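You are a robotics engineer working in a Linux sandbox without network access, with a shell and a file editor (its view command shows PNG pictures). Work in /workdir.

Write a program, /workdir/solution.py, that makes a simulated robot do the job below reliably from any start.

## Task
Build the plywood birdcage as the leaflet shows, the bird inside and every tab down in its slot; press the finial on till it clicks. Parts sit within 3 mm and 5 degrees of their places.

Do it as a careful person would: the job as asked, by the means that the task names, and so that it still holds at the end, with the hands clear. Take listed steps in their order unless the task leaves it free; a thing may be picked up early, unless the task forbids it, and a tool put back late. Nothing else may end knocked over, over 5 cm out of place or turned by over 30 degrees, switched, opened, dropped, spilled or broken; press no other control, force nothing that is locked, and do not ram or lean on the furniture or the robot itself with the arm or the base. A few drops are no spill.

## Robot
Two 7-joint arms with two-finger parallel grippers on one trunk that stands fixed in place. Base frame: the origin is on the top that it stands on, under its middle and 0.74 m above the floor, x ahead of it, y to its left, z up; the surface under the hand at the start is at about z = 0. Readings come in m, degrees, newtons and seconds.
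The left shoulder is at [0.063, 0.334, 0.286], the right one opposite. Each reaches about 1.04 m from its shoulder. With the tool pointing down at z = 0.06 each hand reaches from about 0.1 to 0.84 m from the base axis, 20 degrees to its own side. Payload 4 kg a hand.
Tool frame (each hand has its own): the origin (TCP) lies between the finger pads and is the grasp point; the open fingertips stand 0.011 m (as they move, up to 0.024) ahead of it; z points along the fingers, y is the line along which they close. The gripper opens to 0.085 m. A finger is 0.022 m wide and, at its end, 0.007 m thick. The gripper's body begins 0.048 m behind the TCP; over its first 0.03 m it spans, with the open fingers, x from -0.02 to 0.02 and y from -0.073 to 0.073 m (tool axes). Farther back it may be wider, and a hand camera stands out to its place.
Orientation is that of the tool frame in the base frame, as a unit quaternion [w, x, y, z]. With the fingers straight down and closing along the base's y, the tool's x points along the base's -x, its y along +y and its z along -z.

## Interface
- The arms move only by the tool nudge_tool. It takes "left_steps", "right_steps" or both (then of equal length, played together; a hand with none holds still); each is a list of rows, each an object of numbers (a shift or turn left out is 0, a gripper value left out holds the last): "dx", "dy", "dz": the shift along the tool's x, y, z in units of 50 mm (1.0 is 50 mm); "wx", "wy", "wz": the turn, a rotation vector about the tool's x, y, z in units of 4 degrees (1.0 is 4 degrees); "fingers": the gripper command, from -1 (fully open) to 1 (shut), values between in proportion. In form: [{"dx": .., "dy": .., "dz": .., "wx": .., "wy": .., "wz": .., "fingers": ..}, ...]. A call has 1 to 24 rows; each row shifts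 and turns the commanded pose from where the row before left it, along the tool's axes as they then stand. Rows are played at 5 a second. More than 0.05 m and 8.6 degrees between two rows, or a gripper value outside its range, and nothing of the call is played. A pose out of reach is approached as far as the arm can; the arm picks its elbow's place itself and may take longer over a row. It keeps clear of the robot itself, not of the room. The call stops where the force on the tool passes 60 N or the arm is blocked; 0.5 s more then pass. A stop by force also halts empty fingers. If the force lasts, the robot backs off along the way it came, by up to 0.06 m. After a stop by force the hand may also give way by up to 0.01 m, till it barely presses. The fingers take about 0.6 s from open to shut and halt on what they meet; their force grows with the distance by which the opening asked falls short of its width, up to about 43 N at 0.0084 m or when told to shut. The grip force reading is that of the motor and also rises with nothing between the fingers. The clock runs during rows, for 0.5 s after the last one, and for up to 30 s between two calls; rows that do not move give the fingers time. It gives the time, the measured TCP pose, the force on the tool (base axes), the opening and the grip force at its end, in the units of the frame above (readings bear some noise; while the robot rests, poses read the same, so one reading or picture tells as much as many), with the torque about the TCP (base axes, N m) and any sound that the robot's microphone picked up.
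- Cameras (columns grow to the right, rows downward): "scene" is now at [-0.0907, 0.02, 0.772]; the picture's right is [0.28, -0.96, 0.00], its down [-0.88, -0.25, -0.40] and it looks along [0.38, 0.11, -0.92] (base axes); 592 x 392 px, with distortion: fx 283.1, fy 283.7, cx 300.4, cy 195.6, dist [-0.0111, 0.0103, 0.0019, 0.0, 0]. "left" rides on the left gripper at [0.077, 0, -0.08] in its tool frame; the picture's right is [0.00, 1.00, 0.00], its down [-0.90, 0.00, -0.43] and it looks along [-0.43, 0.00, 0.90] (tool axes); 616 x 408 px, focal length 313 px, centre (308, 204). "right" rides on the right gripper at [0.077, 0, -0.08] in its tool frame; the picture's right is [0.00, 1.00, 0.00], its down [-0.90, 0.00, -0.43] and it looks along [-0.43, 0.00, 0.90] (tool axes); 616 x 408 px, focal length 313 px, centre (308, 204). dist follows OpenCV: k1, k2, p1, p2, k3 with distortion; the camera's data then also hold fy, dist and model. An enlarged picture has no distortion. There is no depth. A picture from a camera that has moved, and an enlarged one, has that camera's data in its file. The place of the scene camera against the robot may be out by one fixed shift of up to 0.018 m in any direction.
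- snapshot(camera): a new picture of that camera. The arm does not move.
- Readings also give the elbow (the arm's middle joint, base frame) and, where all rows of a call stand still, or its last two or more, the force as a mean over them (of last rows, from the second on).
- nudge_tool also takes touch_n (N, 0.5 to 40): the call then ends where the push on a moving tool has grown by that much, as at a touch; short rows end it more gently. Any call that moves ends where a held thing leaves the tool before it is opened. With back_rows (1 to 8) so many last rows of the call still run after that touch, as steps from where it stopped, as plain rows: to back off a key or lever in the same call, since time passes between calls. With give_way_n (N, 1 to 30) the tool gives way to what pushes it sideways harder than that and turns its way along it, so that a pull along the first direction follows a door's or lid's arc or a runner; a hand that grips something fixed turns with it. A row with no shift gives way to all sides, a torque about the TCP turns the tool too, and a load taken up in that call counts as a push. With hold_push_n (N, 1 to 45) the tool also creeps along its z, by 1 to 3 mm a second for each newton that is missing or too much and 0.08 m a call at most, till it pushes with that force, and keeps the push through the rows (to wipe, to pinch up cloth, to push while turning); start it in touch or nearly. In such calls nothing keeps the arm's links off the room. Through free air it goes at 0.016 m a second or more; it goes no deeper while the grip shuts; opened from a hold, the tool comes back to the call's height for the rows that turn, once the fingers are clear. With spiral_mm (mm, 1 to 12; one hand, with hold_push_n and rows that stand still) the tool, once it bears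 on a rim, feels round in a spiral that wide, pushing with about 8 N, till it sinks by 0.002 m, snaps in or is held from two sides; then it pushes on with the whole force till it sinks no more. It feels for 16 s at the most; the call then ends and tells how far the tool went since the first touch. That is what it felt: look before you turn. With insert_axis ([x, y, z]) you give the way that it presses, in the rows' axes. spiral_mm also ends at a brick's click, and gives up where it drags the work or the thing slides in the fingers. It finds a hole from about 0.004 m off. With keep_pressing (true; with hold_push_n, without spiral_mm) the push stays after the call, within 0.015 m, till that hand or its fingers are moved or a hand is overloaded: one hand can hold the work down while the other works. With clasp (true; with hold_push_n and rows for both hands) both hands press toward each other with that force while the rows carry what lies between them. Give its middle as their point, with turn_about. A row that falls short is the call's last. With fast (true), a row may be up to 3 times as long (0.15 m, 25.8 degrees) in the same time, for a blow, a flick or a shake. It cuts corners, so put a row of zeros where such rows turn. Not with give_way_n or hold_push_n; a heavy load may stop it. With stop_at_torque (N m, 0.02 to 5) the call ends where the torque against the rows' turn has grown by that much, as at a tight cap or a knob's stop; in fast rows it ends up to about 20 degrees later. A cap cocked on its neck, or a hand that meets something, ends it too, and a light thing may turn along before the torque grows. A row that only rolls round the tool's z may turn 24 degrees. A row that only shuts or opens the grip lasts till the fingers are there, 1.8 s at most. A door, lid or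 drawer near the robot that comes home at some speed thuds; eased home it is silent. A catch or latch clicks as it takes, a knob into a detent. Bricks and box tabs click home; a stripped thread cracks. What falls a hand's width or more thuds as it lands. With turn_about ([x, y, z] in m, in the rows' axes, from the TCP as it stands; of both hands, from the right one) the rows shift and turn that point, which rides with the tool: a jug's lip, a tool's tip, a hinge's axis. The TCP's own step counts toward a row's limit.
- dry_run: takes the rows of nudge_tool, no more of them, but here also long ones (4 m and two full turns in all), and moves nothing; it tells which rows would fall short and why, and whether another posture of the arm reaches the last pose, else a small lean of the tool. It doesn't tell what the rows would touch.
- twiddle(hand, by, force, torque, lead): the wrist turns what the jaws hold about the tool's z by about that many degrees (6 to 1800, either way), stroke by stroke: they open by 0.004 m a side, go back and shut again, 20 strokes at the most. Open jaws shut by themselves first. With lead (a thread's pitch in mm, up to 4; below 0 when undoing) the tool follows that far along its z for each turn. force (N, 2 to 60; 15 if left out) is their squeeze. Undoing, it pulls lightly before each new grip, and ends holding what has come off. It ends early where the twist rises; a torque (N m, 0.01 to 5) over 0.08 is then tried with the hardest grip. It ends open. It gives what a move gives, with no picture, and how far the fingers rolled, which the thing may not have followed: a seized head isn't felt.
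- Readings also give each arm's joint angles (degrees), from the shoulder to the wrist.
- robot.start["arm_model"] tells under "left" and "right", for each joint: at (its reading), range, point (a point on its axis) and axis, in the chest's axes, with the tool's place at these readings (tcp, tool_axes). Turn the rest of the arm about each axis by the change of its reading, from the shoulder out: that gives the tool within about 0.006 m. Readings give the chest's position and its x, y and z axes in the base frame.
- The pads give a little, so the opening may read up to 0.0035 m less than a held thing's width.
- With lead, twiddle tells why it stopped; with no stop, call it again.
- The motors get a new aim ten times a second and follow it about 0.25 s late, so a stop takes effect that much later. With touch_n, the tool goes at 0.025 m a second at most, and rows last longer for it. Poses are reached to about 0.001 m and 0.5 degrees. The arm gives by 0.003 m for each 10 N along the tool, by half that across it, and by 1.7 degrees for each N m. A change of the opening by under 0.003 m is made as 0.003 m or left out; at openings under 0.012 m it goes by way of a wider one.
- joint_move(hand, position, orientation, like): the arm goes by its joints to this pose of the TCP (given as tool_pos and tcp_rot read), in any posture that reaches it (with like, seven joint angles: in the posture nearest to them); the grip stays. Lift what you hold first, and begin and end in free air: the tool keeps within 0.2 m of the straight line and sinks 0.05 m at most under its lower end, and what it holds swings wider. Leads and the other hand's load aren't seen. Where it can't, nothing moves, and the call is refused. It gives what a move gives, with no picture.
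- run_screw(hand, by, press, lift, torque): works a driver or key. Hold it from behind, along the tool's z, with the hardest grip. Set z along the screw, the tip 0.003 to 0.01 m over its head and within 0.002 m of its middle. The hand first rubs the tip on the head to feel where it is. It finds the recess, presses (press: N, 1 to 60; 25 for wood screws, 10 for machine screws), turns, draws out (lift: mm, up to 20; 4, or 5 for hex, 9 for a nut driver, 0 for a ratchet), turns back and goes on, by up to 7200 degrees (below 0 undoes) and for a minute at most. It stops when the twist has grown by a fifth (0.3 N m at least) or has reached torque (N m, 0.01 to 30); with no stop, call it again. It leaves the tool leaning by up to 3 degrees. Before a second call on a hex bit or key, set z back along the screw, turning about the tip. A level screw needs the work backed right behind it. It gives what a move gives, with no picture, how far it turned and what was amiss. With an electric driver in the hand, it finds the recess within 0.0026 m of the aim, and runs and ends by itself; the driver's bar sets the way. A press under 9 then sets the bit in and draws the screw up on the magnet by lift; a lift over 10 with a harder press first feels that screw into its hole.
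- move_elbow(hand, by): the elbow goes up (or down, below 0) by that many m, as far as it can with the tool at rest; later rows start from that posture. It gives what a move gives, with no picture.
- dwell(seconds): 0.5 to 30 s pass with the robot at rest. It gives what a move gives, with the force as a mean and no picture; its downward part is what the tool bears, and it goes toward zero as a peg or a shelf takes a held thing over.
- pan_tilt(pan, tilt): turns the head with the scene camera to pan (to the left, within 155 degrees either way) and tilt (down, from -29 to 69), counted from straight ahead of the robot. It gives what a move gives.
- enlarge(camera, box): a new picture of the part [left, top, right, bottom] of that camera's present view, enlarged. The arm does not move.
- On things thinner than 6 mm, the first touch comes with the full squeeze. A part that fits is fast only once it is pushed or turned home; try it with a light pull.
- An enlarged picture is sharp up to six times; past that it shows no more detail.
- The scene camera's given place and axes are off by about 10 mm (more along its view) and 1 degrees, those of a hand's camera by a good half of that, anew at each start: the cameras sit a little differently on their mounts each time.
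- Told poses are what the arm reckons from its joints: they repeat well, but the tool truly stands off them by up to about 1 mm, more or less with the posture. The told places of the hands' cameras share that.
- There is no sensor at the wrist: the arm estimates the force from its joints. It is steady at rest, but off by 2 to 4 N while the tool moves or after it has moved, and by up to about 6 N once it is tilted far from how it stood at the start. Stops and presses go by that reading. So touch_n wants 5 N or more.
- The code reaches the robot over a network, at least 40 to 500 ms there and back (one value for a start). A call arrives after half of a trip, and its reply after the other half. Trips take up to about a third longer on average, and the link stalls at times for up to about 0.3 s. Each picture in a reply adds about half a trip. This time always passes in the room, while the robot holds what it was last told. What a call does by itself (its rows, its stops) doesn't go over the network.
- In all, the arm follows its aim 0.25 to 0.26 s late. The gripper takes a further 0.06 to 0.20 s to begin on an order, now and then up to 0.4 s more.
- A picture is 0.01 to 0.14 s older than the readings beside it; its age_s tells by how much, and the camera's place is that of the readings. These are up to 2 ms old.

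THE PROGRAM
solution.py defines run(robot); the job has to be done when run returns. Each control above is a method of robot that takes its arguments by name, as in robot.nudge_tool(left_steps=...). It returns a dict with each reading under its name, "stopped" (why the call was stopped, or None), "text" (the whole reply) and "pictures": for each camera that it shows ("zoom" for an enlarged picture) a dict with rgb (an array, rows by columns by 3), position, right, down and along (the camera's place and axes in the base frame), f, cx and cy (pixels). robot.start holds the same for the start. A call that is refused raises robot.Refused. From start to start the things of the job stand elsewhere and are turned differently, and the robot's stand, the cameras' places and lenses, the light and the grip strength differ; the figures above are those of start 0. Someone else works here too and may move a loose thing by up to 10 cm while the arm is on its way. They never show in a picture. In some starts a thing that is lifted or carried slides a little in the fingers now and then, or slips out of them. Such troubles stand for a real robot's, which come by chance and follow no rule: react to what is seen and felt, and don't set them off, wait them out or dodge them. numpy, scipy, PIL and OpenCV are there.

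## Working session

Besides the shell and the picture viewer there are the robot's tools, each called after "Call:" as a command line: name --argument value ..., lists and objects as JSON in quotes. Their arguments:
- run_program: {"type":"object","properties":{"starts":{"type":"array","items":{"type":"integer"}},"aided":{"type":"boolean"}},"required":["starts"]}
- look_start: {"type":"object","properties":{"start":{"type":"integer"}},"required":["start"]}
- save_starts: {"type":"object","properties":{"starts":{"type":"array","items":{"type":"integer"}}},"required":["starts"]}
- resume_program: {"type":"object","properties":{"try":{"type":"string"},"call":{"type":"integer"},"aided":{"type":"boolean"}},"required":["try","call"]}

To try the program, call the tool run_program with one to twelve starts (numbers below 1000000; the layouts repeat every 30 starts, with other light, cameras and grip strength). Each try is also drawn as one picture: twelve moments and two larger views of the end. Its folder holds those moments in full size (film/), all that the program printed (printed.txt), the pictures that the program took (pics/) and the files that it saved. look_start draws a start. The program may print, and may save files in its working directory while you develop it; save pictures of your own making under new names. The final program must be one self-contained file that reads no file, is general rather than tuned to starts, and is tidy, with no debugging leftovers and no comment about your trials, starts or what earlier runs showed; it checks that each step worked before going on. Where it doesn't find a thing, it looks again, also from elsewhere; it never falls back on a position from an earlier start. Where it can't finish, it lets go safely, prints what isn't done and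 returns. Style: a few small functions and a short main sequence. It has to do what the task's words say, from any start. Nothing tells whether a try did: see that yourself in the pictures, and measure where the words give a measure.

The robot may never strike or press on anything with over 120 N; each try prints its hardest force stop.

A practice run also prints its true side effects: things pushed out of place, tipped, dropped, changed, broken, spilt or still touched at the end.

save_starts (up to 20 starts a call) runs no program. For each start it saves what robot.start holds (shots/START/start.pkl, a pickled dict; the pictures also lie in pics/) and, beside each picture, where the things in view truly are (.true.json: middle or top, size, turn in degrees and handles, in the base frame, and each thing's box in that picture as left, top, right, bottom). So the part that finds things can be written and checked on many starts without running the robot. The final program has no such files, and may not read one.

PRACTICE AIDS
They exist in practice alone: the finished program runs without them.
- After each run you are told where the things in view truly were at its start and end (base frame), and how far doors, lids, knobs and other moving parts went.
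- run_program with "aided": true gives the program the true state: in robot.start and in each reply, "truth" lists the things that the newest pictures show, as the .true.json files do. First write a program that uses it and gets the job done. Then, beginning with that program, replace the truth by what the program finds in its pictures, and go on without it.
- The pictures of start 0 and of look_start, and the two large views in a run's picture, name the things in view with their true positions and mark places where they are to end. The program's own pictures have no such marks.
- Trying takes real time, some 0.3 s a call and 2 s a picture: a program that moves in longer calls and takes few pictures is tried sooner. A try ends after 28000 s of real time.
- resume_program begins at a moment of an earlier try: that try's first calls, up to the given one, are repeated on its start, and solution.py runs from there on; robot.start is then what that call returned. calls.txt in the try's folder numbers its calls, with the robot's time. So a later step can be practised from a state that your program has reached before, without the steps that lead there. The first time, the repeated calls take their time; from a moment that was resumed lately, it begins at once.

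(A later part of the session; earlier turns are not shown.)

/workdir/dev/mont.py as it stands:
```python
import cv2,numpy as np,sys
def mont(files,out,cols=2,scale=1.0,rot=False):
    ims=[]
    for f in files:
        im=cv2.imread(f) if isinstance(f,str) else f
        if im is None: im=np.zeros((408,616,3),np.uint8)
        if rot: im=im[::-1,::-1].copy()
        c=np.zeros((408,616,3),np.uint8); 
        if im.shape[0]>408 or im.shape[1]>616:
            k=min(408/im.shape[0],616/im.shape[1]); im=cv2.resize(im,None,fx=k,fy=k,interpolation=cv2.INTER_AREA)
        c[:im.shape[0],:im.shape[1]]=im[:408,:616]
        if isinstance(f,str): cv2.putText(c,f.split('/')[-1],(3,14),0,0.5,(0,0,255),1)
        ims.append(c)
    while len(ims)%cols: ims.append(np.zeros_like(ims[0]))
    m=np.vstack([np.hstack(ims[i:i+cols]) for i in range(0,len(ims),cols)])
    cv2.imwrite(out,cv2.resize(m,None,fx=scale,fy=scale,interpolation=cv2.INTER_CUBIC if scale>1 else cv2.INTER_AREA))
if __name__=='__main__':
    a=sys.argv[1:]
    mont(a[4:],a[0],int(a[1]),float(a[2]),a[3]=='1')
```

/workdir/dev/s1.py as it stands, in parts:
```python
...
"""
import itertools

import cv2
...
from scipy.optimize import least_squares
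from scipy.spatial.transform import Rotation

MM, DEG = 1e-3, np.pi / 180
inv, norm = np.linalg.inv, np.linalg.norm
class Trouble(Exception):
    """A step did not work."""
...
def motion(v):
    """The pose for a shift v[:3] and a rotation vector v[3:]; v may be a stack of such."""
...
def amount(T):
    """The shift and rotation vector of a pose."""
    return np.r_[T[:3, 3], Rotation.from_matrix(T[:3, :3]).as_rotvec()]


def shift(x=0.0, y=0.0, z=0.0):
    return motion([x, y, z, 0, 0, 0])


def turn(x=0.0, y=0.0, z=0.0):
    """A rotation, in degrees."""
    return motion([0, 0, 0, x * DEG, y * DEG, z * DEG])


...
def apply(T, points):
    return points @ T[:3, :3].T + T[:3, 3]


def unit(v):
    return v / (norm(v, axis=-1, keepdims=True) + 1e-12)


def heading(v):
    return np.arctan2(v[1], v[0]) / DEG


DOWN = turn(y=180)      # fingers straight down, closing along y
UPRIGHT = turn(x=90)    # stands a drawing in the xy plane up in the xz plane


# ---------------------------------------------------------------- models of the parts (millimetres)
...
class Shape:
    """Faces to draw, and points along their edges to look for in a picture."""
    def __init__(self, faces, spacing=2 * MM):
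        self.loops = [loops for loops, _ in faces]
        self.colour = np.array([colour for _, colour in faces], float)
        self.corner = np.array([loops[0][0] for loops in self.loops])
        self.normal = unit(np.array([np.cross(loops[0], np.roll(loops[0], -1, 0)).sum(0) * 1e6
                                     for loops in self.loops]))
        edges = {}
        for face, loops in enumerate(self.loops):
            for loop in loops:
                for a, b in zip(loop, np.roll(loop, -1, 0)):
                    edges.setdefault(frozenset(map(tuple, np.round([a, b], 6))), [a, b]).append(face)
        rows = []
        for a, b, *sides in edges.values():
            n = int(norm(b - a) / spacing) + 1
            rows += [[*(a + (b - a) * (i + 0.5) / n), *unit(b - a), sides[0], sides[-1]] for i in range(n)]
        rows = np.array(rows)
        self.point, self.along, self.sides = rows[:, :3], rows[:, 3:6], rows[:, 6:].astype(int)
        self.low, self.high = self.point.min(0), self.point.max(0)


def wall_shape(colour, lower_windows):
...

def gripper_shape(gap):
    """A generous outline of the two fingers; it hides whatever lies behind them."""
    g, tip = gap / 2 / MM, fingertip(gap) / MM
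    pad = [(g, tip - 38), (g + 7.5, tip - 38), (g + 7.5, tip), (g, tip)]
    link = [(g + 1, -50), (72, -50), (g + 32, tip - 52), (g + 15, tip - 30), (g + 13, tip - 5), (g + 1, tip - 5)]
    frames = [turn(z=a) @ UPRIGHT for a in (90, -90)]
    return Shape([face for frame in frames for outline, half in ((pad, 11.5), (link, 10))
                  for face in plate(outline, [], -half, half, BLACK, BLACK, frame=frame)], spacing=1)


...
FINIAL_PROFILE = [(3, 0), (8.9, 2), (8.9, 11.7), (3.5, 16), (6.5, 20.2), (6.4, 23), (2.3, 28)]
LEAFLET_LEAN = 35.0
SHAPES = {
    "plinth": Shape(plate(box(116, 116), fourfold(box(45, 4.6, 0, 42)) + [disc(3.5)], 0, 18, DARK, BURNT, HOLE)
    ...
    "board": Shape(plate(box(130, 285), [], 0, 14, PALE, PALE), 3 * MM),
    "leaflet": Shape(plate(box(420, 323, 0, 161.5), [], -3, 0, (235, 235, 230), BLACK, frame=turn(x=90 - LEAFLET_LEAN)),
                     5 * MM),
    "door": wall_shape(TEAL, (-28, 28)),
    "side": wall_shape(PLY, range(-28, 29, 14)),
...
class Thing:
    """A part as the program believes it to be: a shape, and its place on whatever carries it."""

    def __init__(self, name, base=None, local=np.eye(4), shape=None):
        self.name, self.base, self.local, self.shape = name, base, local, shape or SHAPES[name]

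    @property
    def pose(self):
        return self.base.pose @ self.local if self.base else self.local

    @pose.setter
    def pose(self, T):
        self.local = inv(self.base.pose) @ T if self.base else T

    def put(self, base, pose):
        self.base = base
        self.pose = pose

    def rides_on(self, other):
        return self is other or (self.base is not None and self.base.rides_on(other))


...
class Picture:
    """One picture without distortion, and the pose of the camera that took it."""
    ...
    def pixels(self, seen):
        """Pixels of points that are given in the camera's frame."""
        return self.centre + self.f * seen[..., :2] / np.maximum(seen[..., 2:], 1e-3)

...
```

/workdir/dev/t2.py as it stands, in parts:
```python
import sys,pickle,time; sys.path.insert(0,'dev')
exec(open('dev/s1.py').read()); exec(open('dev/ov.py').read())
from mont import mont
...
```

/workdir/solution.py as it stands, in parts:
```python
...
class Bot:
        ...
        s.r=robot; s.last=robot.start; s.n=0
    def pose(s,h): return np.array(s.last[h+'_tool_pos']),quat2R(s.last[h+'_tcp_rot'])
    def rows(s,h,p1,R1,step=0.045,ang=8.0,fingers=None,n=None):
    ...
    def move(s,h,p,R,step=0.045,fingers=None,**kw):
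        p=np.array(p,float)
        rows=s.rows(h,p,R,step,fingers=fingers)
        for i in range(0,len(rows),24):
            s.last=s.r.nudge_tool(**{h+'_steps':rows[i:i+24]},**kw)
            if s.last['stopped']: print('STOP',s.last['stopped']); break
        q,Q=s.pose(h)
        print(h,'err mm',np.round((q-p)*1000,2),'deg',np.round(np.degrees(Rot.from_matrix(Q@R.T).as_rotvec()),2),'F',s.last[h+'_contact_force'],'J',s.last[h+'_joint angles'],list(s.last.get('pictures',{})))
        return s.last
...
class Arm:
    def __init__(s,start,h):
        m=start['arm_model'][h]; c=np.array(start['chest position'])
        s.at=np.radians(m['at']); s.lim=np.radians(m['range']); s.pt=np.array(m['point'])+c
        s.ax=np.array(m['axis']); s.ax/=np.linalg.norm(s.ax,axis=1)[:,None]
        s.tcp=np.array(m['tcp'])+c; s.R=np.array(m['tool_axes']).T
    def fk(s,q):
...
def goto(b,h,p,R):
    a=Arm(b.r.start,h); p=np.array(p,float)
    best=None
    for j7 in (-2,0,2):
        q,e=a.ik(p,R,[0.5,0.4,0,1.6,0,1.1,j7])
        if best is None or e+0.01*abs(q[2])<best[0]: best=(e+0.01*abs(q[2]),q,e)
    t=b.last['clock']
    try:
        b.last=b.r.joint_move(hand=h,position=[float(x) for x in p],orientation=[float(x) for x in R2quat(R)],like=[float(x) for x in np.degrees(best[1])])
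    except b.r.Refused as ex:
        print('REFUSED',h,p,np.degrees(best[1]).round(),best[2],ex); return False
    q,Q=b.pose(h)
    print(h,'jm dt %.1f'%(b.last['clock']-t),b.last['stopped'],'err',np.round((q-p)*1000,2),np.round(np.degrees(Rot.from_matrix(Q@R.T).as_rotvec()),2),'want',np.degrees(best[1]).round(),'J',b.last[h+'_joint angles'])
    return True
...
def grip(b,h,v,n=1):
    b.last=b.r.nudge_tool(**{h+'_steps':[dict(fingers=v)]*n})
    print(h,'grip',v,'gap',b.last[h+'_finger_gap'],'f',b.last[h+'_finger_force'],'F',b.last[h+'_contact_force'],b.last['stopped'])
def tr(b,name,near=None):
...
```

View /workdir/pics/a.png

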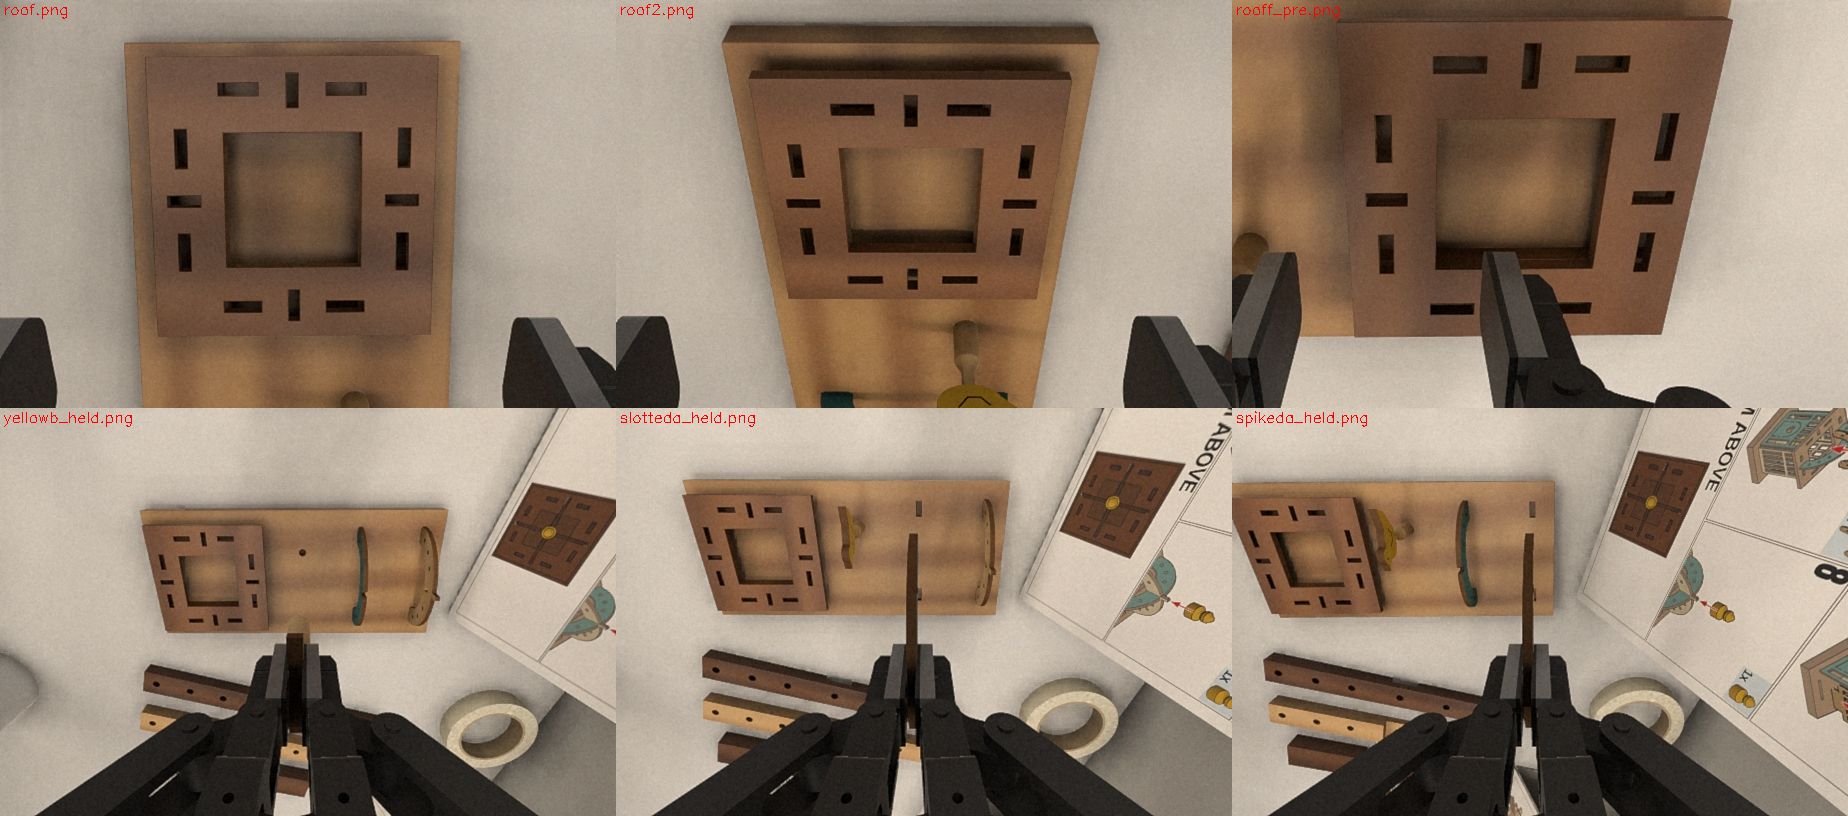

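```bash
cd /workdir; python3 - <<'E'
s=open('dev/s1.py').read()
a=s.index('LEAFLET_LEAN = 35.0\n'); s=s.replace('LEAFLET_LEAN = 35.0\n','')
a=s.index('    "leaflet": Shape('); b=s.index('    "door": wall_shape'); s=s[:a]+s[b:]
s=s.replace('import itertools\n','from dataclasses import dataclass\nfrom functools import lru_cache\n')
s=s.replace('def gripper_shape(gap):','@lru_cache\ndef gripper_shape(gap):')
s=s.replace('from scipy.spatial.transform','from scipy.spatial import cKDTree\nfrom scipy.spatial.transform')
s=s.replace('''def heading(v):
    return np.arctan2(v[1], v[0]) / DEG
''','''def heading(v):
    return np.arctan2(v[1], v[0]) / DEG


def upright_at(T):
    """A frame at the same place, with the base's axes."""
    return shift(*T[:3, 3])
''')
s=s.replace('''        self.low, self.high = self.point.min(0), self.point.max(0)
''','''        self.low, self.high = self.point.min(0), self.point.max(0)
        self.tree = cKDTree(self.point)
''')
s=s.replace('''    def rides_on(self, other):''','''    @property
    def root(self):
        return self.base.root if self.base else self

    def rides_on(self, other):''')
open('dev/s1.py','w').write(s)
E
cat > dev/s2.py <<'E'


# ---------------------------------------------------------------- moving

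PARKED = np.array([-50, 0, 0, 100, 0, 80, 0]) * DEG     # joint angles: elbow up, hand out to the side
TRAVEL_HEIGHT = 0.24


def raised(T):
    """The pose above T at which a hand, and whatever it holds, is clear of everything on the table."""
    return shift(z=max(0, TRAVEL_HEIGHT + 0.05 * (1 + T[2, 2]) - T[2, 3])) @ T


class Arm:
    """The kinematics of one arm, in its elbow-up posture."""

    def __init__(self, start, side):
        model, chest = start["arm_model"][side], shift(*start["chest position"])
        chest[:3, :3] = np.transpose(start["chest axes"])
        self.zero, self.limits = np.radians(model["at"]), np.radians(model["range"])
        self.point, self.axis = apply(chest, np.array(model["point"])), unit(model["axis"] @ chest[:3, :3].T)
        self.tool = chest @ shift(*model["tcp"]) @ motion([0, 0, 0, *Rotation.from_matrix(model["tool_axes"]).inv().as_rotvec()])

    def forward(self, angles):
        """Tool poses and Jacobians for a stack of joint angles."""
        T, lines = np.tile(np.eye(4), (len(angles), 1, 1)), []
        for point, axis, angle in zip(self.point, self.axis, (angles - self.zero).T):
            lines.append((T[:, :3] @ np.r_[point, 1], T[:, :3, :3] @ axis))
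            T = T @ shift(*point) @ motion(np.outer(angle, np.r_[0, 0, 0, axis])) @ shift(*-point)
        T = T @ self.tool
        return T, np.stack([np.c_[np.cross(axis, T[:, :3, 3] - point), 0.3 * axis] for point, axis in lines], 2)

    def solve(self, poses):
        """Joint angles for a stack of tool poses, and how far they stay from the joints' limits (below 0: out of reach)."""
        poses, angles = np.array(poses), np.tile([0.5, 0.4, 0, 1.6, 0, 1.1, 0], (len(poses), 1))
        for _ in range(45):
            T, J = self.forward(angles)
            J[:, :, 2] = 0
            twist = Rotation.from_matrix(poses[:, :3, :3] @ T[:, :3, :3].transpose(0, 2, 1)).as_rotvec()
            error = np.c_[poses[:, :3, 3] - T[:, :3, 3], 0.3 * twist][..., None]
            step = (J.transpose(0, 2, 1) @ np.linalg.solve(J @ J.transpose(0, 2, 1) + 1e-4 * np.eye(6), error))[..., 0]
            angles += step / np.maximum(1, np.abs(step).max(1, keepdims=True) / 0.4)
            angles[:, [3, 5]] = np.maximum(angles[:, [3, 5]], 0.1)
        angles = (angles + np.pi) % (2 * np.pi) - np.pi
        margin = np.minimum(angles - self.limits[:, 0], self.limits[:, 1] - angles)
        margin[:, 3] = np.minimum(margin[:, 3], (angles[:, 3] - 15 * DEG) / 2)
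        return angles, np.where(norm(error, axis=(1, 2)) < 1 * MM, margin.min(1), -1)


class Hand:
    """One arm with its gripper and camera."""

    def __init__(self, cell, side):
        self.cell, self.side, self.arm = cell, side, Arm(cell.reply, side)
        self.tool = Thing(side + " hand", shape=gripper_shape(0.085))
        self.update()
        self.lens = Picture(cell.reply["pictures"][side])
        self.mount, self.correction = inv(self.pose) @ self.lens.told, np.eye(4)

    def update(self):
        def reading(name):
            return self.cell.reply[f"{self.side}_{name}"]
        self.pose = shift(*reading("tool_pos"))
        self.pose[:3, :3] = Rotation.from_quat(np.roll(reading("tcp_rot"), -1)).as_matrix()
        self.gap, self.angles = reading("finger_gap"), np.radians(reading("joint angles"))
        self.tool.pose, self.tool.shape = self.pose, gripper_shape(round(self.gap, 3))

    def play(self, rows, **options):
        """Plays rows of nudge_tool. Returns why they were stopped, or None."""
        for i in range(0, len(rows), 24):
            stopped = self.cell.call("nudge_tool", **{self.side + "_steps": rows[i:i + 24]}, **options)["stopped"]
            if stopped:
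                return stopped

    def move(self, *poses, step=0.045, **options):
        """Goes through the poses along straight lines. Returns why it was stopped, or None."""
        rows = []
        for here, there in zip((self.pose, *poses), poses):
            v = amount(inv(here) @ there)
            n = int(max(norm(v[:3]) / step, norm(v[3:]) / (8 * DEG))) + 1
            rows += [np.r_[v[:3] @ motion(v * i / n)[:3, :3] / 0.05, v[3:] / (4 * DEG)] / n for i in range(n)]
        return self.play([dict(zip(("dx", "dy", "dz", "wx", "wy", "wz"), row.tolist())) for row in rows], **options)

    def off(self, pose):
        """How far the hand is from a pose; a turn counts as the way that it moves a point 0.1 m away."""
        return norm(amount(inv(self.pose) @ pose) * np.repeat([1, 0.1], 3))

    def go(self, *poses, within=2 * MM, **options):
        """Moves through free air and corrects the last pose till it is that near."""
        for _ in range(4):
            stopped = self.move(*poses, **options)
            if stopped:
                raise Trouble(f"the {self.side} hand was stopped ({stopped})")
            if self.off(poses[-1]) < within:
                return
            poses = poses[-1:]
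        if self.off(poses[-1]) > within + 2 * MM:
            raise Trouble(f"the {self.side} hand fell short")

    def travel(self, goal):
        """Rises and crosses the table to a raised pose, turning the wrist the way that its joints allow."""
        start, shoulder = raised(self.pose), self.arm.point[1, :2]
        first, last = self.arm.solve([start, goal])[0]
        first += 2 * np.pi * np.round((self.angles - first) / (2 * np.pi))
        s = np.linspace(0, 1, 2 + int(max(np.abs(last - first).max() / (14 * DEG), self.off(goal) / 0.085)))[1:-1, None]
        path = self.arm.forward(first + s * (last - first))[0] if len(s) else []
        nearest = min(0.3, norm(start[:2, 3] - shoulder), norm(goal[:2, 3] - shoulder))
        for T, place in zip(path, start[:3, 3] + s * (goal - start)[:3, 3]):
            T[:3, 3] = *(shoulder + unit(place[:2] - shoulder) * max(nearest, norm(place[:2] - shoulder))), place[2]
        self.go(start, *path, goal, within=4 * MM)

    def swing(self, angles):
        """Goes by the joints to this posture."""
        T = self.arm.forward(angles[None])[0][0]
        self.cell.call("joint_move", hand=self.side, position=T[:3, 3].tolist(), like=np.degrees(angles).tolist(),
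                       orientation=np.roll(Rotation.from_matrix(T[:3, :3]).as_quat(), 1).tolist())

    def park(self):
        goal = self.arm.forward(PARKED[None])[0][0]
        if self.off(goal) > 0.02 and abs(self.angles[2]) < 30 * DEG:
            self.travel(goal)
        if np.abs(self.angles - PARKED).max() > 15 * DEG:
            self.swing(PARKED)

    def fingers(self, gap):
        self.play([{"fingers": float(np.clip(1 - 2 * gap / 0.085, -1, 1))}])

    def look(self, points=None):
        """A picture from the hand's camera, enlarged so that it just holds these points."""
        pic = self.cell.picture(self.side, self.lens, self.pose @ self.mount @ self.correction, points)
        pic.pose = pic.told @ self.correction
        self.pose = self.tool.pose = pic.told @ inv(self.mount)
        return pic


class Cell:
    """The robot, and the things that it believes to be on the table."""

    def __init__(self, robot):
        self.robot, self.reply = robot, robot.start
        self.hands = [Hand(self, side) for side in ("left", "right")]
        self.things = [hand.tool for hand in self.hands]
        self.lens, self.correction = Picture(self.reply["pictures"]["scene"]), np.eye(4)

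    def call(self, control, **arguments):
        try:
            self.reply = getattr(self.robot, control)(**arguments)
        except self.robot.Refused as refusal:
            raise Trouble(f"{control} was refused ({refusal})")
        for hand in self.hands:
            hand.update()
        return self.reply

    def add(self, name, base=None, local=np.eye(4)):
        self.things.append(Thing(name, base, local))
        return self.things[-1]

    def picture(self, camera, lens, pose, points):
        size = np.array(lens.rgb.shape[1::-1])
        at = np.array([(0, 0), size]) if points is None else lens.pixels(apply(inv(pose), points)).clip(0, size)
        half = size * np.clip((np.ptp(at, axis=0) / size).max(), 1 / 6, 1) / 2
        middle = np.clip((at.min(0) + at.max(0)) / 2, half, size - half)
        corners = np.r_[middle - half, middle + half].round().astype(int).tolist()
        return Picture(self.call("enlarge", camera=camera, box=corners)["pictures"]["zoom"])

    def overview(self, points):
        """A picture from the scene camera, with both arms out of the way."""
        for hand in self.hands:
            hand.park()
        pic = self.picture("scene", self.lens, self.correction @ self.lens.told, points)
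        pic.pose = self.correction @ pic.told
        return pic
E
cat > dev/ex2.py <<'E'


def run(robot):
    import sys, pickle; sys.stdout=open('log.txt','w',buffering=1)
    np.set_printoptions(precision=2,suppress=True,linewidth=170)
    cell=Cell(robot)
    pts=np.array([(x,y,0) for x in (0.08,0.66) for y in (-0.42,0.48)])
    pic=cell.overview(pts)
    pickle.dump(dict(z=cell.reply['pictures']['zoom'],truth=cell.reply.get('truth')),open('over.pkl','wb'))
    print({k:v for k,v in cell.reply.items() if k not in('pictures','truth')})
    if abs(robot.start['left_tool_pos'][0]-0.433)>1e-4: return
    h=cell.hands[1]
    for xy,yaw in(((0.3,0.05),120),((0.35,0.2),-60)):
        G=shift(*xy,0.16)@turn(z=yaw)@DOWN
        def err(tag,G):
            d=h.pose@inv(G); print(tag,(h.pose-G)[:3,3]*1000,np.degrees(amount(d)[3:]),cell.reply['right_contact_force'],round(cell.reply['clock'],1))
        h.travel(raised(G)); err('travel',raised(G)); print(np.degrees(h.angles))
        h.move(G); err('move',G)
        for k in range(3): h.play([{}]); err('still',G)
        for k in range(4): h.move(G); err('again',G)
        for d in((0.3,0,0),(0,0.3,0),(-0.3,0,0),(0,-0.3,0),(1,0,0),(0,-1,0)):
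            G=shift(*np.array(d)*MM)@G
            for k in range(2): h.move(G); err(str(d),G)
        for k in range(5):
            G=shift(z=-2*MM)@G; h.move(G); err('down2',G)
        for k in range(3):
            G=shift(z=-4*MM)@G; h.move(G,step=1*MM,touch_n=6); err('down4t',G)
        G=shift(z=-15*MM)@G; h.move(G,step=3*MM,touch_n=6); err('down15t',G)
        G=shift(z=4*MM)@G; h.move(G); err('up',G)
        h.move(G); err('up',G)
        G=shift(z=-4*MM)@G; h.move(G); err('down',G)
E
cat dev/s1.py dev/s2.py dev/ex2.py > solution.py; python3 - <<'E'
import pickle,time
exec(open('/workdir/solution.py').read())
for s in (0,5):
  st=pickle.load(open(f'/workdir/shots/{s}/start.pkl','rb'))
  for side in('left','right'):
    a=Arm(st,side); print(a.forward(PARKED[None])[0][0].round(3)[:3].tolist())
    t=time.time(); q,m=a.solve([shift(.3,.05,.2)@turn(z=y)@DOWN for y in range(0,360,45)]+[shift(.3,.05,.17)@turn(z=y)@turn(y=90)@turn(z=180) for y in range(0,360,45)]); print(time.time()-t)
    if s==0: print(np.c_[np.degrees(q),np.degrees(m)].round())
E
```

```text
[[0.643, 0.766, 0.0, 0.26], [0.766, -0.643, 0.0, 0.566], [0.0, -0.0, -1.0, 0.343]]
0.025062084197998047
[[  49.   15.    0.  110.   -0.   55.  131.   35.]
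 [  49.   15.    0.  110.   -0.   55.   86.   35.]
 [  49.   15.    0.  110.   -0.   55.   41.   35.]
 [  49.   15.    0.  110.   -0.   55.   -4.   35.]
 [  49.   15.    0.  110.   -0.   55.  -49.   35.]
 [  49.   15.    0.  110.   -0.   55.  -94.   35.]
 [  49.   15.    0.  110.   -0.   55. -139.   35.]
 [  49.   15.    0.  110.   -0.   55.  176.   -1.]
 [ 104.   64.    0.  133.   77.   86.  164.   11.]
 [  87.   65.    0.   93.   50.  105. -163.   12.]
 [  68.   76.    0.   57.   31.  132. -158.  -15.]
 [  47.   82.    0.   42.   -4.  146.  177.  -29.]
 [  27.   74.    0.   64.  -34.  127.  158.  -10.]
 [   7.   64.    0.  101.  -54.  100.  167.    8.]
 [  -7.   67.    0.  141.  -84.   87. -152.    4.]
 [  70.  120.    0.  167.   57.  150.   53.  -33.]]
[[0.643, -0.766, 0.0, 0.26], [-0.766, -0.643, -0.0, -0.566], [0.0, -0.0, -1.0, 0.343]]
0.02455925941467285
[[  58.   25.    0.   95.   -0.   60.  122.   40.]
 [  58.   25.    0.   95.   -0.   60.  167.    8.]
 [  58.   25.    0.   95.   -0.   60. -148.   27.]
 [  58.   25.    0.   95.   -0.   60. -103.   40.]
 [  58.   25.    0.   95.   -0.   60.  -58.   40.]
 [  58.   25.    0.   95.   -0.   60.  -13.   40.]
 [  58.   25.    0.   95.   -0.   60.   32.   40.]
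 [  58.   25.    0.   95.   -0.   60.   77.   40.]
 [ 100.   62.    0.  115.   80.   90. -177.   -2.]
 [  82.   80.    0.  153.  128.  130.  141.  -13.]
 [  16.   67.    0.  139. -105.   97. -155.    6.]
 [  19.   65.    0.   96.  -66.   98.  162.   13.]
 [  35.   80.    0.   46.  -49.  132.  142.  -15.]
 [  52.  114.    0.    6. -156.  166.   23.  -57.]
 [  71.   48.    0.   99.    6.   61. -177.  -57.]
 [  88.   72.    0.   69.   54.  115. -149.    2.]]
[[0.643, 0.766, 0.0, 0.26], [0.766, -0.643, 0.0, 0.566], [0.0, -0.0, -1.0, 0.343]]
0.02454543113708496
[[0.643, -0.766, 0.0, 0.26], [-0.766, -0.643, 0.0, -0.566], [-0.0, -0.0, -1.0, 0.343]]
0.02450704574584961
```

Call:
run_program --starts '[0,11,17,27]' --aided true

```text
start 0: the program crashed; ended at 19 s after 5 calls; force stops 0; side effects: none; picture: runs/011_start0/film.png
truly, at the start (base frame, m): cage plinth middle [0.333, 0.126, 0.009], turned -162.0 degrees; cage door middle [0.18, 0.29, 0.06], turned -63.0 degrees; cage side middle [0.234, 0.316, 0.06], turned -63.0 degrees; cage side middle [0.287, 0.343, 0.06], turned -63.0 degrees; cage side middle [0.341, 0.37, 0.06], turned -63.0 degrees; yellow bird middle [0.377, -0.066, 0.04], turned -74.0 degrees; roof frame middle [0.298, -0.116, 0.025], turned -74.0 degrees; slotted arch middle [0.437, -0.076, 0.035], turned -74.0 degrees; spiked arch middle [0.495, -0.059, 0.04], turned -74.0 degrees; yellow finial middle [0.223, 0.053, 0.008], turned 25.0 degrees; parts board middle [0.377, -0.093, 0.011], turned -74.0 degrees; slotted stand middle [0.261, 0.33, 0.009], turned -63.0 degrees; birdcage leaflet middle [0.647, 0.117, 0.133], turned -90.0 degrees; dark arm middle [0.388, -0.268, 0.008], turned 0.0 degrees; button tin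 middle [0.383, 0.7, 0.008], turned -110.0 degrees; tape dispenser middle [0.678, 0.63, 0.036], turned -76.0 degrees
truly, at the end (base frame, m): cage plinth middle [0.333, 0.126, 0.009], turned -162.0 degrees; cage door middle [0.18, 0.29, 0.06], turned -63.0 degrees; cage side middle [0.234, 0.316, 0.06], turned -63.0 degrees; cage side middle [0.287, 0.343, 0.06], turned -63.0 degrees; cage side middle [0.341, 0.37, 0.06], turned -63.0 degrees; yellow bird middle [0.377, -0.066, 0.04], turned -74.0 degrees; roof frame middle [0.298, -0.116, 0.025], turned -74.0 degrees; slotted arch middle [0.437, -0.076, 0.035], turned -74.0 degrees; spiked arch middle [0.495, -0.059, 0.04], turned -74.0 degrees; yellow finial middle [0.223, 0.053, 0.008], turned 25.0 degrees; winder foot middle [0.368, -0.573, 0.01], turned -90.0 degrees; ribbon reel middle [0.268, 0.7, 0.008], turned -75.0 degrees; button tin middle [0.383, 0.7, 0.008], turned -110.0 degrees; cross foot middle [0.368, -0.398, 0.01], turned 0.0 degrees; slotted stand middle [0.261, 0.33, 0.009], turned -63.0 degrees; pale arm middle [0.388, -0.333, 0.008], turned 0.0 degrees
truly, parts that move: pink mailer right inner wall turns from 90 (shut) to 0 (open) degrees: 0 at the start, 0 to 0 on the way, 0 at the end
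Traceback (most recent call last):
  File "solution.py", line 568, in run
    pic=cell.overview(pts)
  File "solution.py", line 558, in overview
    pic = self.picture("scene", self.lens, self.correction @ self.lens.told, points)
  File "solution.py", line 552, in picture
    return Picture(self.call("enlarge", camera=camera, box=corners)["pictures"]["zoom"])
                   ~~~~~~~~~^^^^^^^^^^^^^^^^^^^^^^^^^^^^^^^^^^^^^^^
  File "solution.py", line 539, in call
    hand.update()
    ~~~~~~~~~~~^^
  File "solution.py", line 451, in update
    self.pose = shift(*reading("tool_pos"))
                       ~~~~~~~^^^^^^^^^^^^
  File "solution.py", line 450, in reading
    return self.cell.reply[f"{self.side}_{name}"]
           ~~~~~~~~~~~~~~~^^^^^^^^^^^^^^^^^^^^^^^
KeyError: 'left_tool_pos'

start 11: the program crashed; ended at 17 s after 3 calls; force stops 0; side effects: none; picture: runs/011_start11/film.png
truly, at the start (base frame, m): cage plinth middle [0.327, 0.02, 0.009], turned 155.0 degrees; cage door middle [0.237, 0.18, 0.06], turned -90.0 degrees; cage side middle [0.297, 0.18, 0.06], turned -90.0 degrees; cage side middle [0.357, 0.179, 0.06], turned -90.0 degrees; cage side middle [0.417, 0.179, 0.06], turned -90.0 degrees; yellow bird middle [0.297, -0.134, 0.04], turned -94.0 degrees; roof frame middle [0.206, -0.154, 0.025], turned -94.0 degrees; slotted arch middle [0.35, -0.163, 0.035], turned -94.0 degrees; spiked arch middle [0.41, -0.167, 0.04], turned -94.0 degrees; yellow finial middle [0.381, -0.145, 0.023], turned 142.0 degrees; birdcage leaflet middle [0.576, -0.02, 0.133], turned -89.0 degrees; slotted stand middle [0.327, 0.18, 0.009], turned -90.0 degrees; parts board middle [0.288, -0.159, 0.011], turned -94.0 degrees; dark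 arm middle [0.338, -0.368, 0.008], turned 0.0 degrees; masking tape middle [0.623, -0.328, 0.013], turned -90.0 degrees; tape dispenser middle [0.628, 0.53, 0.036], turned -76.0 degrees
truly, at the end (base frame, m): cage plinth middle [0.327, 0.02, 0.009], turned 155.0 degrees; cage door middle [0.237, 0.18, 0.06], turned -90.0 degrees; cage side middle [0.297, 0.18, 0.06], turned -90.0 degrees; cage side middle [0.357, 0.179, 0.06], turned -90.0 degrees; cage side middle [0.417, 0.179, 0.06], turned -90.0 degrees; yellow bird middle [0.297, -0.134, 0.04], turned -94.0 degrees; roof frame middle [0.206, -0.154, 0.025], turned -94.0 degrees; slotted arch middle [0.35, -0.163, 0.035], turned -94.0 degrees; spiked arch middle [0.41, -0.167, 0.04], turned -94.0 degrees; yellow finial middle [0.381, -0.145, 0.023], turned 142.0 degrees; ribbon reel middle [0.218, 0.6, 0.008], turned -75.0 degrees; cross foot middle [0.318, -0.498, 0.01], turned 0.0 degrees; button tin middle [0.333, 0.6, 0.008], turned -110.0 degrees; winder foot middle [0.318, -0.673, 0.01], turned -90.0 degrees; pale arm middle [0.338, -0.433, 0.008], turned 0.0 degrees; dark arm middle [0.338, -0.368, 0.008], turned 0.0 degrees
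Traceback (most recent call last):
  File "solution.py", line 568, in run
    pic=cell.overview(pts)
  File "solution.py", line 558, in overview
    pic = self.picture("scene", self.lens, self.correction @ self.lens.told, points)
  File "solution.py", line 552, in picture
    return Picture(self.call("enlarge", camera=camera, box=corners)["pictures"]["zoom"])
                   ~~~~~~~~~^^^^^^^^^^^^^^^^^^^^^^^^^^^^^^^^^^^^^^^
  File "solution.py", line 539, in call
    hand.update()
    ~~~~~~~~~~~^^
  File "solution.py", line 451, in update
    self.pose = shift(*reading("tool_pos"))
                       ~~~~~~~^^^^^^^^^^^^
  File "solution.py", line 450, in reading
    return self.cell.reply[f"{self.side}_{name}"]
           ~~~~~~~~~~~~~~~^^^^^^^^^^^^^^^^^^^^^^^
KeyError: 'left_tool_pos'

start 17: the program crashed; ended at 16 s after 3 calls; force stops 0; side effects: none; picture: runs/011_start17/film.png
truly, at the start (base frame, m): cage plinth middle [0.323, -0.008, 0.009], turned 84.0 degrees; cage door middle [0.251, 0.162, 0.06], turned -82.0 degrees; cage side middle [0.311, 0.17, 0.06], turned -82.0 degrees; cage side middle [0.37, 0.178, 0.06], turned -82.0 degrees; cage side middle [0.429, 0.187, 0.06], turned -82.0 degrees; yellow bird middle [0.381, -0.158, 0.04], turned -80.0 degrees; roof frame middle [0.297, -0.199, 0.025], turned -80.0 degrees; slotted arch middle [0.44, -0.174, 0.035], turned -80.0 degrees; spiked arch middle [0.499, -0.163, 0.04], turned -80.0 degrees; yellow finial middle [0.417, -0.312, 0.008], turned -37.0 degrees; parts board middle [0.378, -0.185, 0.011], turned -80.0 degrees; birdcage leaflet middle [0.651, 0.007, 0.133], turned -90.0 degrees; masking tape middle [0.673, -0.328, 0.013], turned -90.0 degrees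; dark arm middle [0.388, -0.368, 0.008], turned 0.0 degrees; slotted stand middle [0.34, 0.174, 0.009], turned -82.0 degrees; pale arm middle [0.388, -0.433, 0.008], turned 0.0 degrees
truly, at the end (base frame, m): cage plinth middle [0.323, -0.008, 0.009], turned 84.0 degrees; cage door middle [0.251, 0.162, 0.06], turned -82.0 degrees; cage side middle [0.311, 0.17, 0.06], turned -82.0 degrees; cage side middle [0.37, 0.178, 0.06], turned -82.0 degrees; cage side middle [0.429, 0.187, 0.06], turned -82.0 degrees; yellow bird middle [0.381, -0.158, 0.04], turned -80.0 degrees; roof frame middle [0.297, -0.199, 0.025], turned -80.0 degrees; slotted arch middle [0.44, -0.174, 0.035], turned -80.0 degrees; spiked arch middle [0.499, -0.163, 0.04], turned -80.0 degrees; yellow finial middle [0.417, -0.312, 0.008], turned -37.0 degrees; ribbon reel middle [0.268, 0.6, 0.008], turned -75.0 degrees; cross foot middle [0.368, -0.498, 0.01], turned 0.0 degrees; button tin middle [0.383, 0.6, 0.008], turned -110.0 degrees; winder foot middle [0.368, -0.673, 0.01], turned -90.0 degrees; pink mailer right inner wall middle [0.294, 0.726, 0.002], turned to 0.0 degrees (shut 90.0, open 0.0); pale arm middle [0.388, -0.433, 0.008], turned 0.0 degrees
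truly, parts that move: pink mailer right inner wall turns from 90 (shut) to 0 (open) degrees: 0 at the start, 0 to 0 on the way, 0 at the end
Traceback (most recent call last):
  File "solution.py", line 568, in run
    pic=cell.overview(pts)
  File "solution.py", line 558, in overview
    pic = self.picture("scene", self.lens, self.correction @ self.lens.told, points)
  File "solution.py", line 552, in picture
    return Picture(self.call("enlarge", camera=camera, box=corners)["pictures"]["zoom"])
                   ~~~~~~~~~^^^^^^^^^^^^^^^^^^^^^^^^^^^^^^^^^^^^^^^
  File "solution.py", line 539, in call
    hand.update()
    ~~~~~~~~~~~^^
  File "solution.py", line 451, in update
    self.pose = shift(*reading("tool_pos"))
                       ~~~~~~~^^^^^^^^^^^^
  File "solution.py", line 450, in reading
    return self.cell.reply[f"{self.side}_{name}"]
           ~~~~~~~~~~~~~~~^^^^^^^^^^^^^^^^^^^^^^^
KeyError: 'left_tool_pos'

start 27: the program crashed; ended at 17 s after 3 calls; force stops 0; side effects: none; picture: runs/011_start27/film.png
truly, at the start (base frame, m): cage plinth middle [0.282, -0.003, 0.009], turned 23.0 degrees; cage door middle [0.177, 0.255, 0.06], turned -99.0 degrees; cage side middle [0.236, 0.246, 0.06], turned -99.0 degrees; cage side middle [0.295, 0.236, 0.06], turned -99.0 degrees; cage side middle [0.354, 0.226, 0.06], turned -99.0 degrees; yellow bird middle [0.346, -0.144, 0.04], turned -87.0 degrees; roof frame middle [0.258, -0.174, 0.025], turned -87.0 degrees; slotted arch middle [0.402, -0.167, 0.035], turned -87.0 degrees; spiked arch middle [0.462, -0.165, 0.04], turned -87.0 degrees; yellow finial middle [0.169, -0.154, 0.008], turned 45.0 degrees; parts board middle [0.34, -0.17, 0.011], turned -87.0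 degrees; birdcage leaflet middle [0.6, 0.01, 0.133], turned -89.0 degrees; slotted stand middle [0.266, 0.241, 0.009], turned -99.0 degrees; dark arm middle [0.338, -0.368, 0.008], turned 0.0 degrees; masking tape middle [0.623, -0.328, 0.013], turned -90.0 degrees; pale arm middle [0.338, -0.433, 0.008], turned 0.0 degrees
truly, at the end (base frame, m): cage plinth middle [0.282, -0.003, 0.009], turned 23.0 degrees; cage door middle [0.177, 0.255, 0.06], turned -99.0 degrees; cage side middle [0.236, 0.246, 0.06], turned -99.0 degrees; cage side middle [0.295, 0.236, 0.06], turned -99.0 degrees; cage side middle [0.354, 0.226, 0.06], turned -99.0 degrees; yellow bird middle [0.346, -0.144, 0.04], turned -87.0 degrees; roof frame middle [0.258, -0.174, 0.025], turned -87.0 degrees; slotted arch middle [0.402, -0.167, 0.035], turned -87.0 degrees; spiked arch middle [0.462, -0.165, 0.04], turned -87.0 degrees; yellow finial middle [0.169, -0.154, 0.008], turned 45.0 degrees; ribbon reel middle [0.218, 0.6, 0.008], turned -75.0 degrees; cross foot middle [0.318, -0.498, 0.01], turned 0.0 degrees; button tin middle [0.333, 0.6, 0.008], turned -110.0 degrees; winder foot middle [0.318, -0.673, 0.01], turned -90.0 degrees; pale arm middle [0.338, -0.433, 0.008], turned 0.0 degrees; dark arm middle [0.338, -0.368, 0.008], turned 0.0 degrees
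truly, parts that move: pink mailer right outer wall turns from 90 (shut) to 0 (open) degrees: -0 at the start, -0 to -0 on the way, -0 at the end
Traceback (most recent call last):
  File "solution.py", line 568, in run
    pic=cell.overview(pts)
  File "solution.py", line 558, in overview
    pic = self.picture("scene", self.lens, self.correction @ self.lens.told, points)
  File "solution.py", line 552, in picture
    return Picture(self.call("enlarge", camera=camera, box=corners)["pictures"]["zoom"])
                   ~~~~~~~~~^^^^^^^^^^^^^^^^^^^^^^^^^^^^^^^^^^^^^^^
  File "solution.py", line 539, in call
    hand.update()
    ~~~~~~~~~~~^^
  File "solution.py", line 451, in update
    self.pose = shift(*reading("tool_pos"))
                       ~~~~~~~^^^^^^^^^^^^
  File "solution.py", line 450, in reading
    return self.cell.reply[f"{self.side}_{name}"]
           ~~~~~~~~~~~~~~~^^^^^^^^^^^^^^^^^^^^^^^
KeyError: 'left_tool_pos'
```

Call:
run_program --starts '[0]' --aided true

```text
start 0: the program ran to its end; ended at 90 s after 73 calls; force stops 0; side effects: none; picture: runs/012_start0/film.png
truly, at the start (base frame, m): cage plinth middle [0.333, 0.126, 0.009], turned -162.0 degrees; cage door middle [0.18, 0.29, 0.06], turned -63.0 degrees; cage side middle [0.234, 0.316, 0.06], turned -63.0 degrees; cage side middle [0.287, 0.343, 0.06], turned -63.0 degrees; cage side middle [0.341, 0.37, 0.06], turned -63.0 degrees; yellow bird middle [0.377, -0.066, 0.04], turned -74.0 degrees; roof frame middle [0.298, -0.116, 0.025], turned -74.0 degrees; slotted arch middle [0.437, -0.076, 0.035], turned -74.0 degrees; spiked arch middle [0.495, -0.059, 0.04], turned -74.0 degrees; yellow finial middle [0.223, 0.053, 0.008], turned 25.0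 degrees; parts board middle [0.377, -0.093, 0.011], turned -74.0 degrees; slotted stand middle [0.261, 0.33, 0.009], turned -63.0 degrees; birdcage leaflet middle [0.647, 0.117, 0.133], turned -90.0 degrees; dark arm middle [0.388, -0.268, 0.008], turned 0.0 degrees; button tin middle [0.383, 0.7, 0.008], turned -110.0 degrees; tape dispenser middle [0.678, 0.63, 0.036], turned -76.0 degrees
truly, at the end (base frame, m): cage plinth middle [0.333, 0.126, 0.009], turned -162.0 degrees; cage door middle [0.18, 0.29, 0.06], turned -63.0 degrees; cage side middle [0.234, 0.316, 0.06], turned -63.0 degrees; cage side middle [0.287, 0.343, 0.06], turned -63.0 degrees; cage side middle [0.341, 0.37, 0.06], turned -63.0 degrees; yellow bird middle [0.377, -0.066, 0.04], turned -74.0 degrees; roof frame middle [0.298, -0.116, 0.025], turned -74.0 degrees; slotted arch middle [0.437, -0.076, 0.035], turned -74.0 degrees; spiked arch middle [0.495, -0.059, 0.04], turned -74.0 degrees; yellow finial middle [0.223, 0.053, 0.008], turned 25.0 degrees; slotted stand middle [0.261, 0.33, 0.009], turned -63.0 degrees; birdcage leaflet middle [0.647, 0.117, 0.133], turned -90.0 degrees; parts board middle [0.377, -0.093, 0.011], turned -74.0 degrees; ribbon reel middle [0.268, 0.7, 0.008], turned -75.0 degrees; button tin middle [0.383, 0.7, 0.008], turned -110.0 degrees
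truly, parts that move: pink mailer right inner wall turns from 90 (shut) to 0 (open) degrees: 0 at the start, 0 to 0 on the way, 0 at the end; pink mailer right wall top turns from 90 (shut) to 0 (open) degrees: -0 at the start, -0 to -0 on the way, -0 at the end
```

```bash
cd /workdir; cut -c1-400 runs/012_start0/log.txt; python3 dev/mont.py pics/a.png 2 1.2 0 runs/011_start*/pics/*zoom.png
```

```text
{'stopped': None, 'text': '1.68 times; it has an f, cx and cy of its own', '1.68 times; it has an f, cx and cy of its own': ''}
travel [-0.3  0.1  0.8] [ 0.37  0.18 -0.1 ] [-0.4, -0.2, 1.4] 24.7
[  42.6   24.1  -21.5   90.4    9.    67.1 -126. ]
move [-0.2 -0.9 -0.4] [-0.26  0.02 -0.1 ] [-0.1, -1.4, -0.5] 25.7
still [-0.1 -0.9  0. ] [-0.1   0.06 -0.1 ] [0.1, -1.3, -0.7] 26.5
still [-0.1 -0.8  0. ] [-0.1   0.06 -0.1 ] [0.0, -1.5, -0.6] 27.3
still [-0.1 -0.8 -0.1] [-0.1   0.06 -0.1 ] [-0.1, -1.2, -0.7] 28.1
again [0.9 0.4 0.1] [-0.1   0.06 -0.1 ] [0.0, -2.2, -0.3] 28.9
again [-0.4 -0.1 -0.1] [-0.1   0.06 -0.1 ] [0.3, -1.8, -0.8] 29.7
again [-0.2  0.1  0. ] [ 0.03 -0.41  0.25] [0.0, -2.4, 0.0] 30.5
again [ 0.1 -0.1 -0.2] [-0.3   0.17  0.25] [0.0, -1.6, -0.3] 31.3
(0.3, 0, 0) [ 0.  -0.2  0.2] [ 0.45 -0.13 -0.26] [-0.1, -1.3, -0.7] 32.1
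(0.3, 0, 0) [0.3 0.1 0.4] [-0.2   0.11 -0.26] [0.2, -1.5, -1.3] 32.9
(0, 0.3, 0) [ 0.4 -0.4 -1. ] [-0.24  0.27  0.16] [0.1, -1.0, -0.6] 33.7
(0, 0.3, 0) [-1.2 -0.1  0.6] [ 0.4  -0.23  0.16] [0.0, -1.0, -0.4] 34.5
(-0.3, 0, 0) [ 0.2  0.4 -0.3] [-0.02 -0.26 -0.26] [-0.4, -0.3, -0.8] 35.3
(-0.3, 0, 0) [ 0.5 -0.6  0. ] [-0.2   0.11  0.16] [-0.5, -0.8, -0.1] 36.1
(0, -0.3, 0) [0.  0.9 0.1] [-0.2   0.11  0.16] [-0.6, -1.0, 0.0] 36.9
(0, -0.3, 0) [-0.5 -0.4  0.5] [ 0.24 -0.27 -0.26] [-0.1, -1.5, -0.4] 37.7
(1, 0, 0) [-0.2  0.1 -0.2] [ 0.17  0.3  -0.16] [0.2, -2.0, 0.3] 38.5
(1, 0, 0) [ 0.1 -0.8 -0.4] [0.02 0.26 0.25] [0.3, -1.6, -0.4] 39.3
(0, -1, 0) [0.  0.5 0.6] [-0.17 -0.3  -0.26] [0.9, -0.6, 0.4] 40.1
(0, -1, 0) [-0.1  0.5 -0.4] [ 0.3  -0.17  0.41] [0.9, -1.8, -0.4] 40.9
down2 [ 0.3 -0.8  0.3] [-0.3   0.17 -0.16] [0.5, -1.8, -0.5] 41.7
down2 [-0.2  0.5  0.1] [ 0.14 -0.21 -0.16] [0.0, -1.8, -1.0] 42.5
down2 [ 0.  -0.3 -0.4] [-0.   -0.   -0.16] [-0.7, -1.3, -1.4] 43.3
down2 [ 0.1 -0.1  0.1] [-0.   -0.    0.25] [0.4, -1.8, -0.5] 44.1
down2 [ 0.3 -0.1 -0.4] [-0.   -0.    0.25] [0.9, -1.1, -0.9] 44.9
down4t [-0.5  0.5  0.1] [-0.   -0.   -0.16] [0.8, -1.1, 0.2] 46.3
down4t [-0.5  0.5  0.2] [-0.   -0.   -0.16] [0.3, -2.2, 0.3] 47.9
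down4t [-0.4 -0.5  0.4] [-0.   -0.   -0.16] [0.0, -1.6, -0.2] 49.5
down15t [-0.1 -0.2 -0.1] [-0.   -0.    0.25] [0.0, -2.0, 0.6] 51.3
up [ 0.6 -0.4 -0.6] [-0.   -0.    0.25] [1.3, -1.4, -0.2] 52.1
up [-0.1  0.8  0.2] [-0.   -0.   -0.16] [0.2, -1.4, 0.0] 52.9
down [-0.6  0.1 -0.1] [-0.   -0.   -0.16] [0.3, -1.8, 0.3] 53.7
travel [ 0.3  0.2 -0.9] [-0.18  0.37  0.25] [-0.6, -0.7, -1.0] 60.8
[ 42.   53.8 -56.1  51.3  41.7  91.2  37.8]
move [0.6 0.2 1. ] [ 0.06  0.1  -0.  ] [-0.2, -0.6, 0.2] 61.8
still [ 0.1 -0.1  0.5] [ 0.06  0.1  -0.  ] [-0.7, -1.0, -0.6] 62.5
still [ 0.1 -0.1  0.7] [ 0.06  0.1  -0.  ] [-0.4, -0.8, -0.3] 63.4
still [ 0.1 -0.1  0.6] [ 0.06  0.1  -0.  ] [-0.6, -0.9, -0.5] 64.2
again [ 0.2 -0.4  0.6] [ 0.18 -0.37 -0.  ] [-0.4, -0.7, -1.4] 65.0
again [ 0.2 -0.1 -1.1] [ 0.06  0.1  -0.  ] [-0.4, -0.9, -1.6] 65.8
again [-0.2  0.7  0.7] [0.06 0.1  0.16] [0.0, -1.0, -0.6] 66.6
again [ 0.3 -0.9  0. ] [-0.31 -0.08 -0.26] [-0.8, -1.2, 0.2] 67.4
(0.3, 0, 0) [-0.4  0.3 -0.7] [0.21 0.14 0.16] [-0.4, -1.1, -1.2] 68.2
(0.3, 0, 0) [0.3 0.7 0.5] [-0.26  0.02 -0.26] [0.3, -1.4, -0.9] 69.0
(0, 0.3, 0) [ 0.4 -0.7  0. ] [ 0.14 -0.21 -0.  ] [1.1, -0.1, -0.7] 69.8
(0, 0.3, 0) [-0.7  0.4 -0.3] [ 0.04 -0.16 -0.  ] [-0.1, -1.1, -0.2] 70.6
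(-0.3, 0, 0) [ 0.1 -0.5  0.4] [-0.08  0.31 -0.  ] [0.0, -0.6, -0.2] 71.4
(-0.3, 0, 0) [-0.5  0.7  0.4] [ 0.04 -0.16 -0.  ] [0.7, -0.7, -0.7] 72.2
(0, -0.3, 0) [ 0.6 -0.4 -0.2] [ 0.04 -0.16 -0.  ] [0.0, -1.1, -0.3] 73.0
(0, -0.3, 0) [-0.4 -0.6 -0.1] [-0.08  0.31 -0.  ] [0.2, -0.6, -0.1] 73.8
(1, 0, 0) [0.1 0.6 0. ] [ 0.14 -0.21 -0.  ] [0.6, -0.8, -0.4] 74.6
(1, 0, 0) [0.2 0.5 0. ] [ 0.14 -0.21 -0.  ] [0.6, -0.9, -0.6] 75.4
(0, -1, 0) [ 0.7 -1.1  0. ] [ 0.02  0.26 -0.  ] [0.9, -0.2, -1.8] 76.2
(0, -1, 0) [-1.1  0.   0.3] [-0.55  0.19 -0.  ] [1.0, -1.2, -1.3] 77.0
down2 [0.2 0.3 0. ] [ 0.14 -0.21 -0.1 ] [0.3, -1.2, -0.3] 77.8
down2 [ 0.   0.4 -0.3] [ 0.04 -0.16 -0.  ] [0.1, -0.9, -0.9] 78.6
down2 [ 0.5 -0.7  0.3] [-0.08  0.31 -0.  ] [-0.3, -1.2, 0.6] 79.4
down2 [-0.3  0.6 -0.1] [ 0.14 -0.21 -0.  ] [0.3, -1.6, -0.4] 80.2
down2 [ 0.3 -0.3  0.3] [ 0.02  0.26 -0.1 ] [-0.5, -1.7, -0.4] 81.0
down4t [-0.4  0.8 -0.1] [ 0.14 -0.21  0.51] [0.0, -0.9, 0.1] 82.6
down4t [ 0.5 -1.2 -1.1] [-0.08  0.31 -0.  ] [0.7, -1.0, 0.3] 84.2
down4t [-0.4  0.5  0.5] [ 0.04 -0.16 -0.  ] [-1.1, -2.1, 1.2] 85.6
down15t [-0.1 -0.3 -0.1] [ 0.04 -0.16 -0.  ] [-0.4, -1.3, 0.6] 87.4
up [-0.1  1.  -0.2] [-0.03  0.41 -0.  ] [-0.1, 0.0, -1.0] 88.2
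up [ 0.4 -0.7 -0.4] [ 0.04 -0.16 -0.  ] [0.3, 0.0, -0.2] 89.0
down [-0.4 -0.6  0.3] [ 0.04 -0.16 -0.  ] [0.3, -1.7, -0.8] 89.8
```

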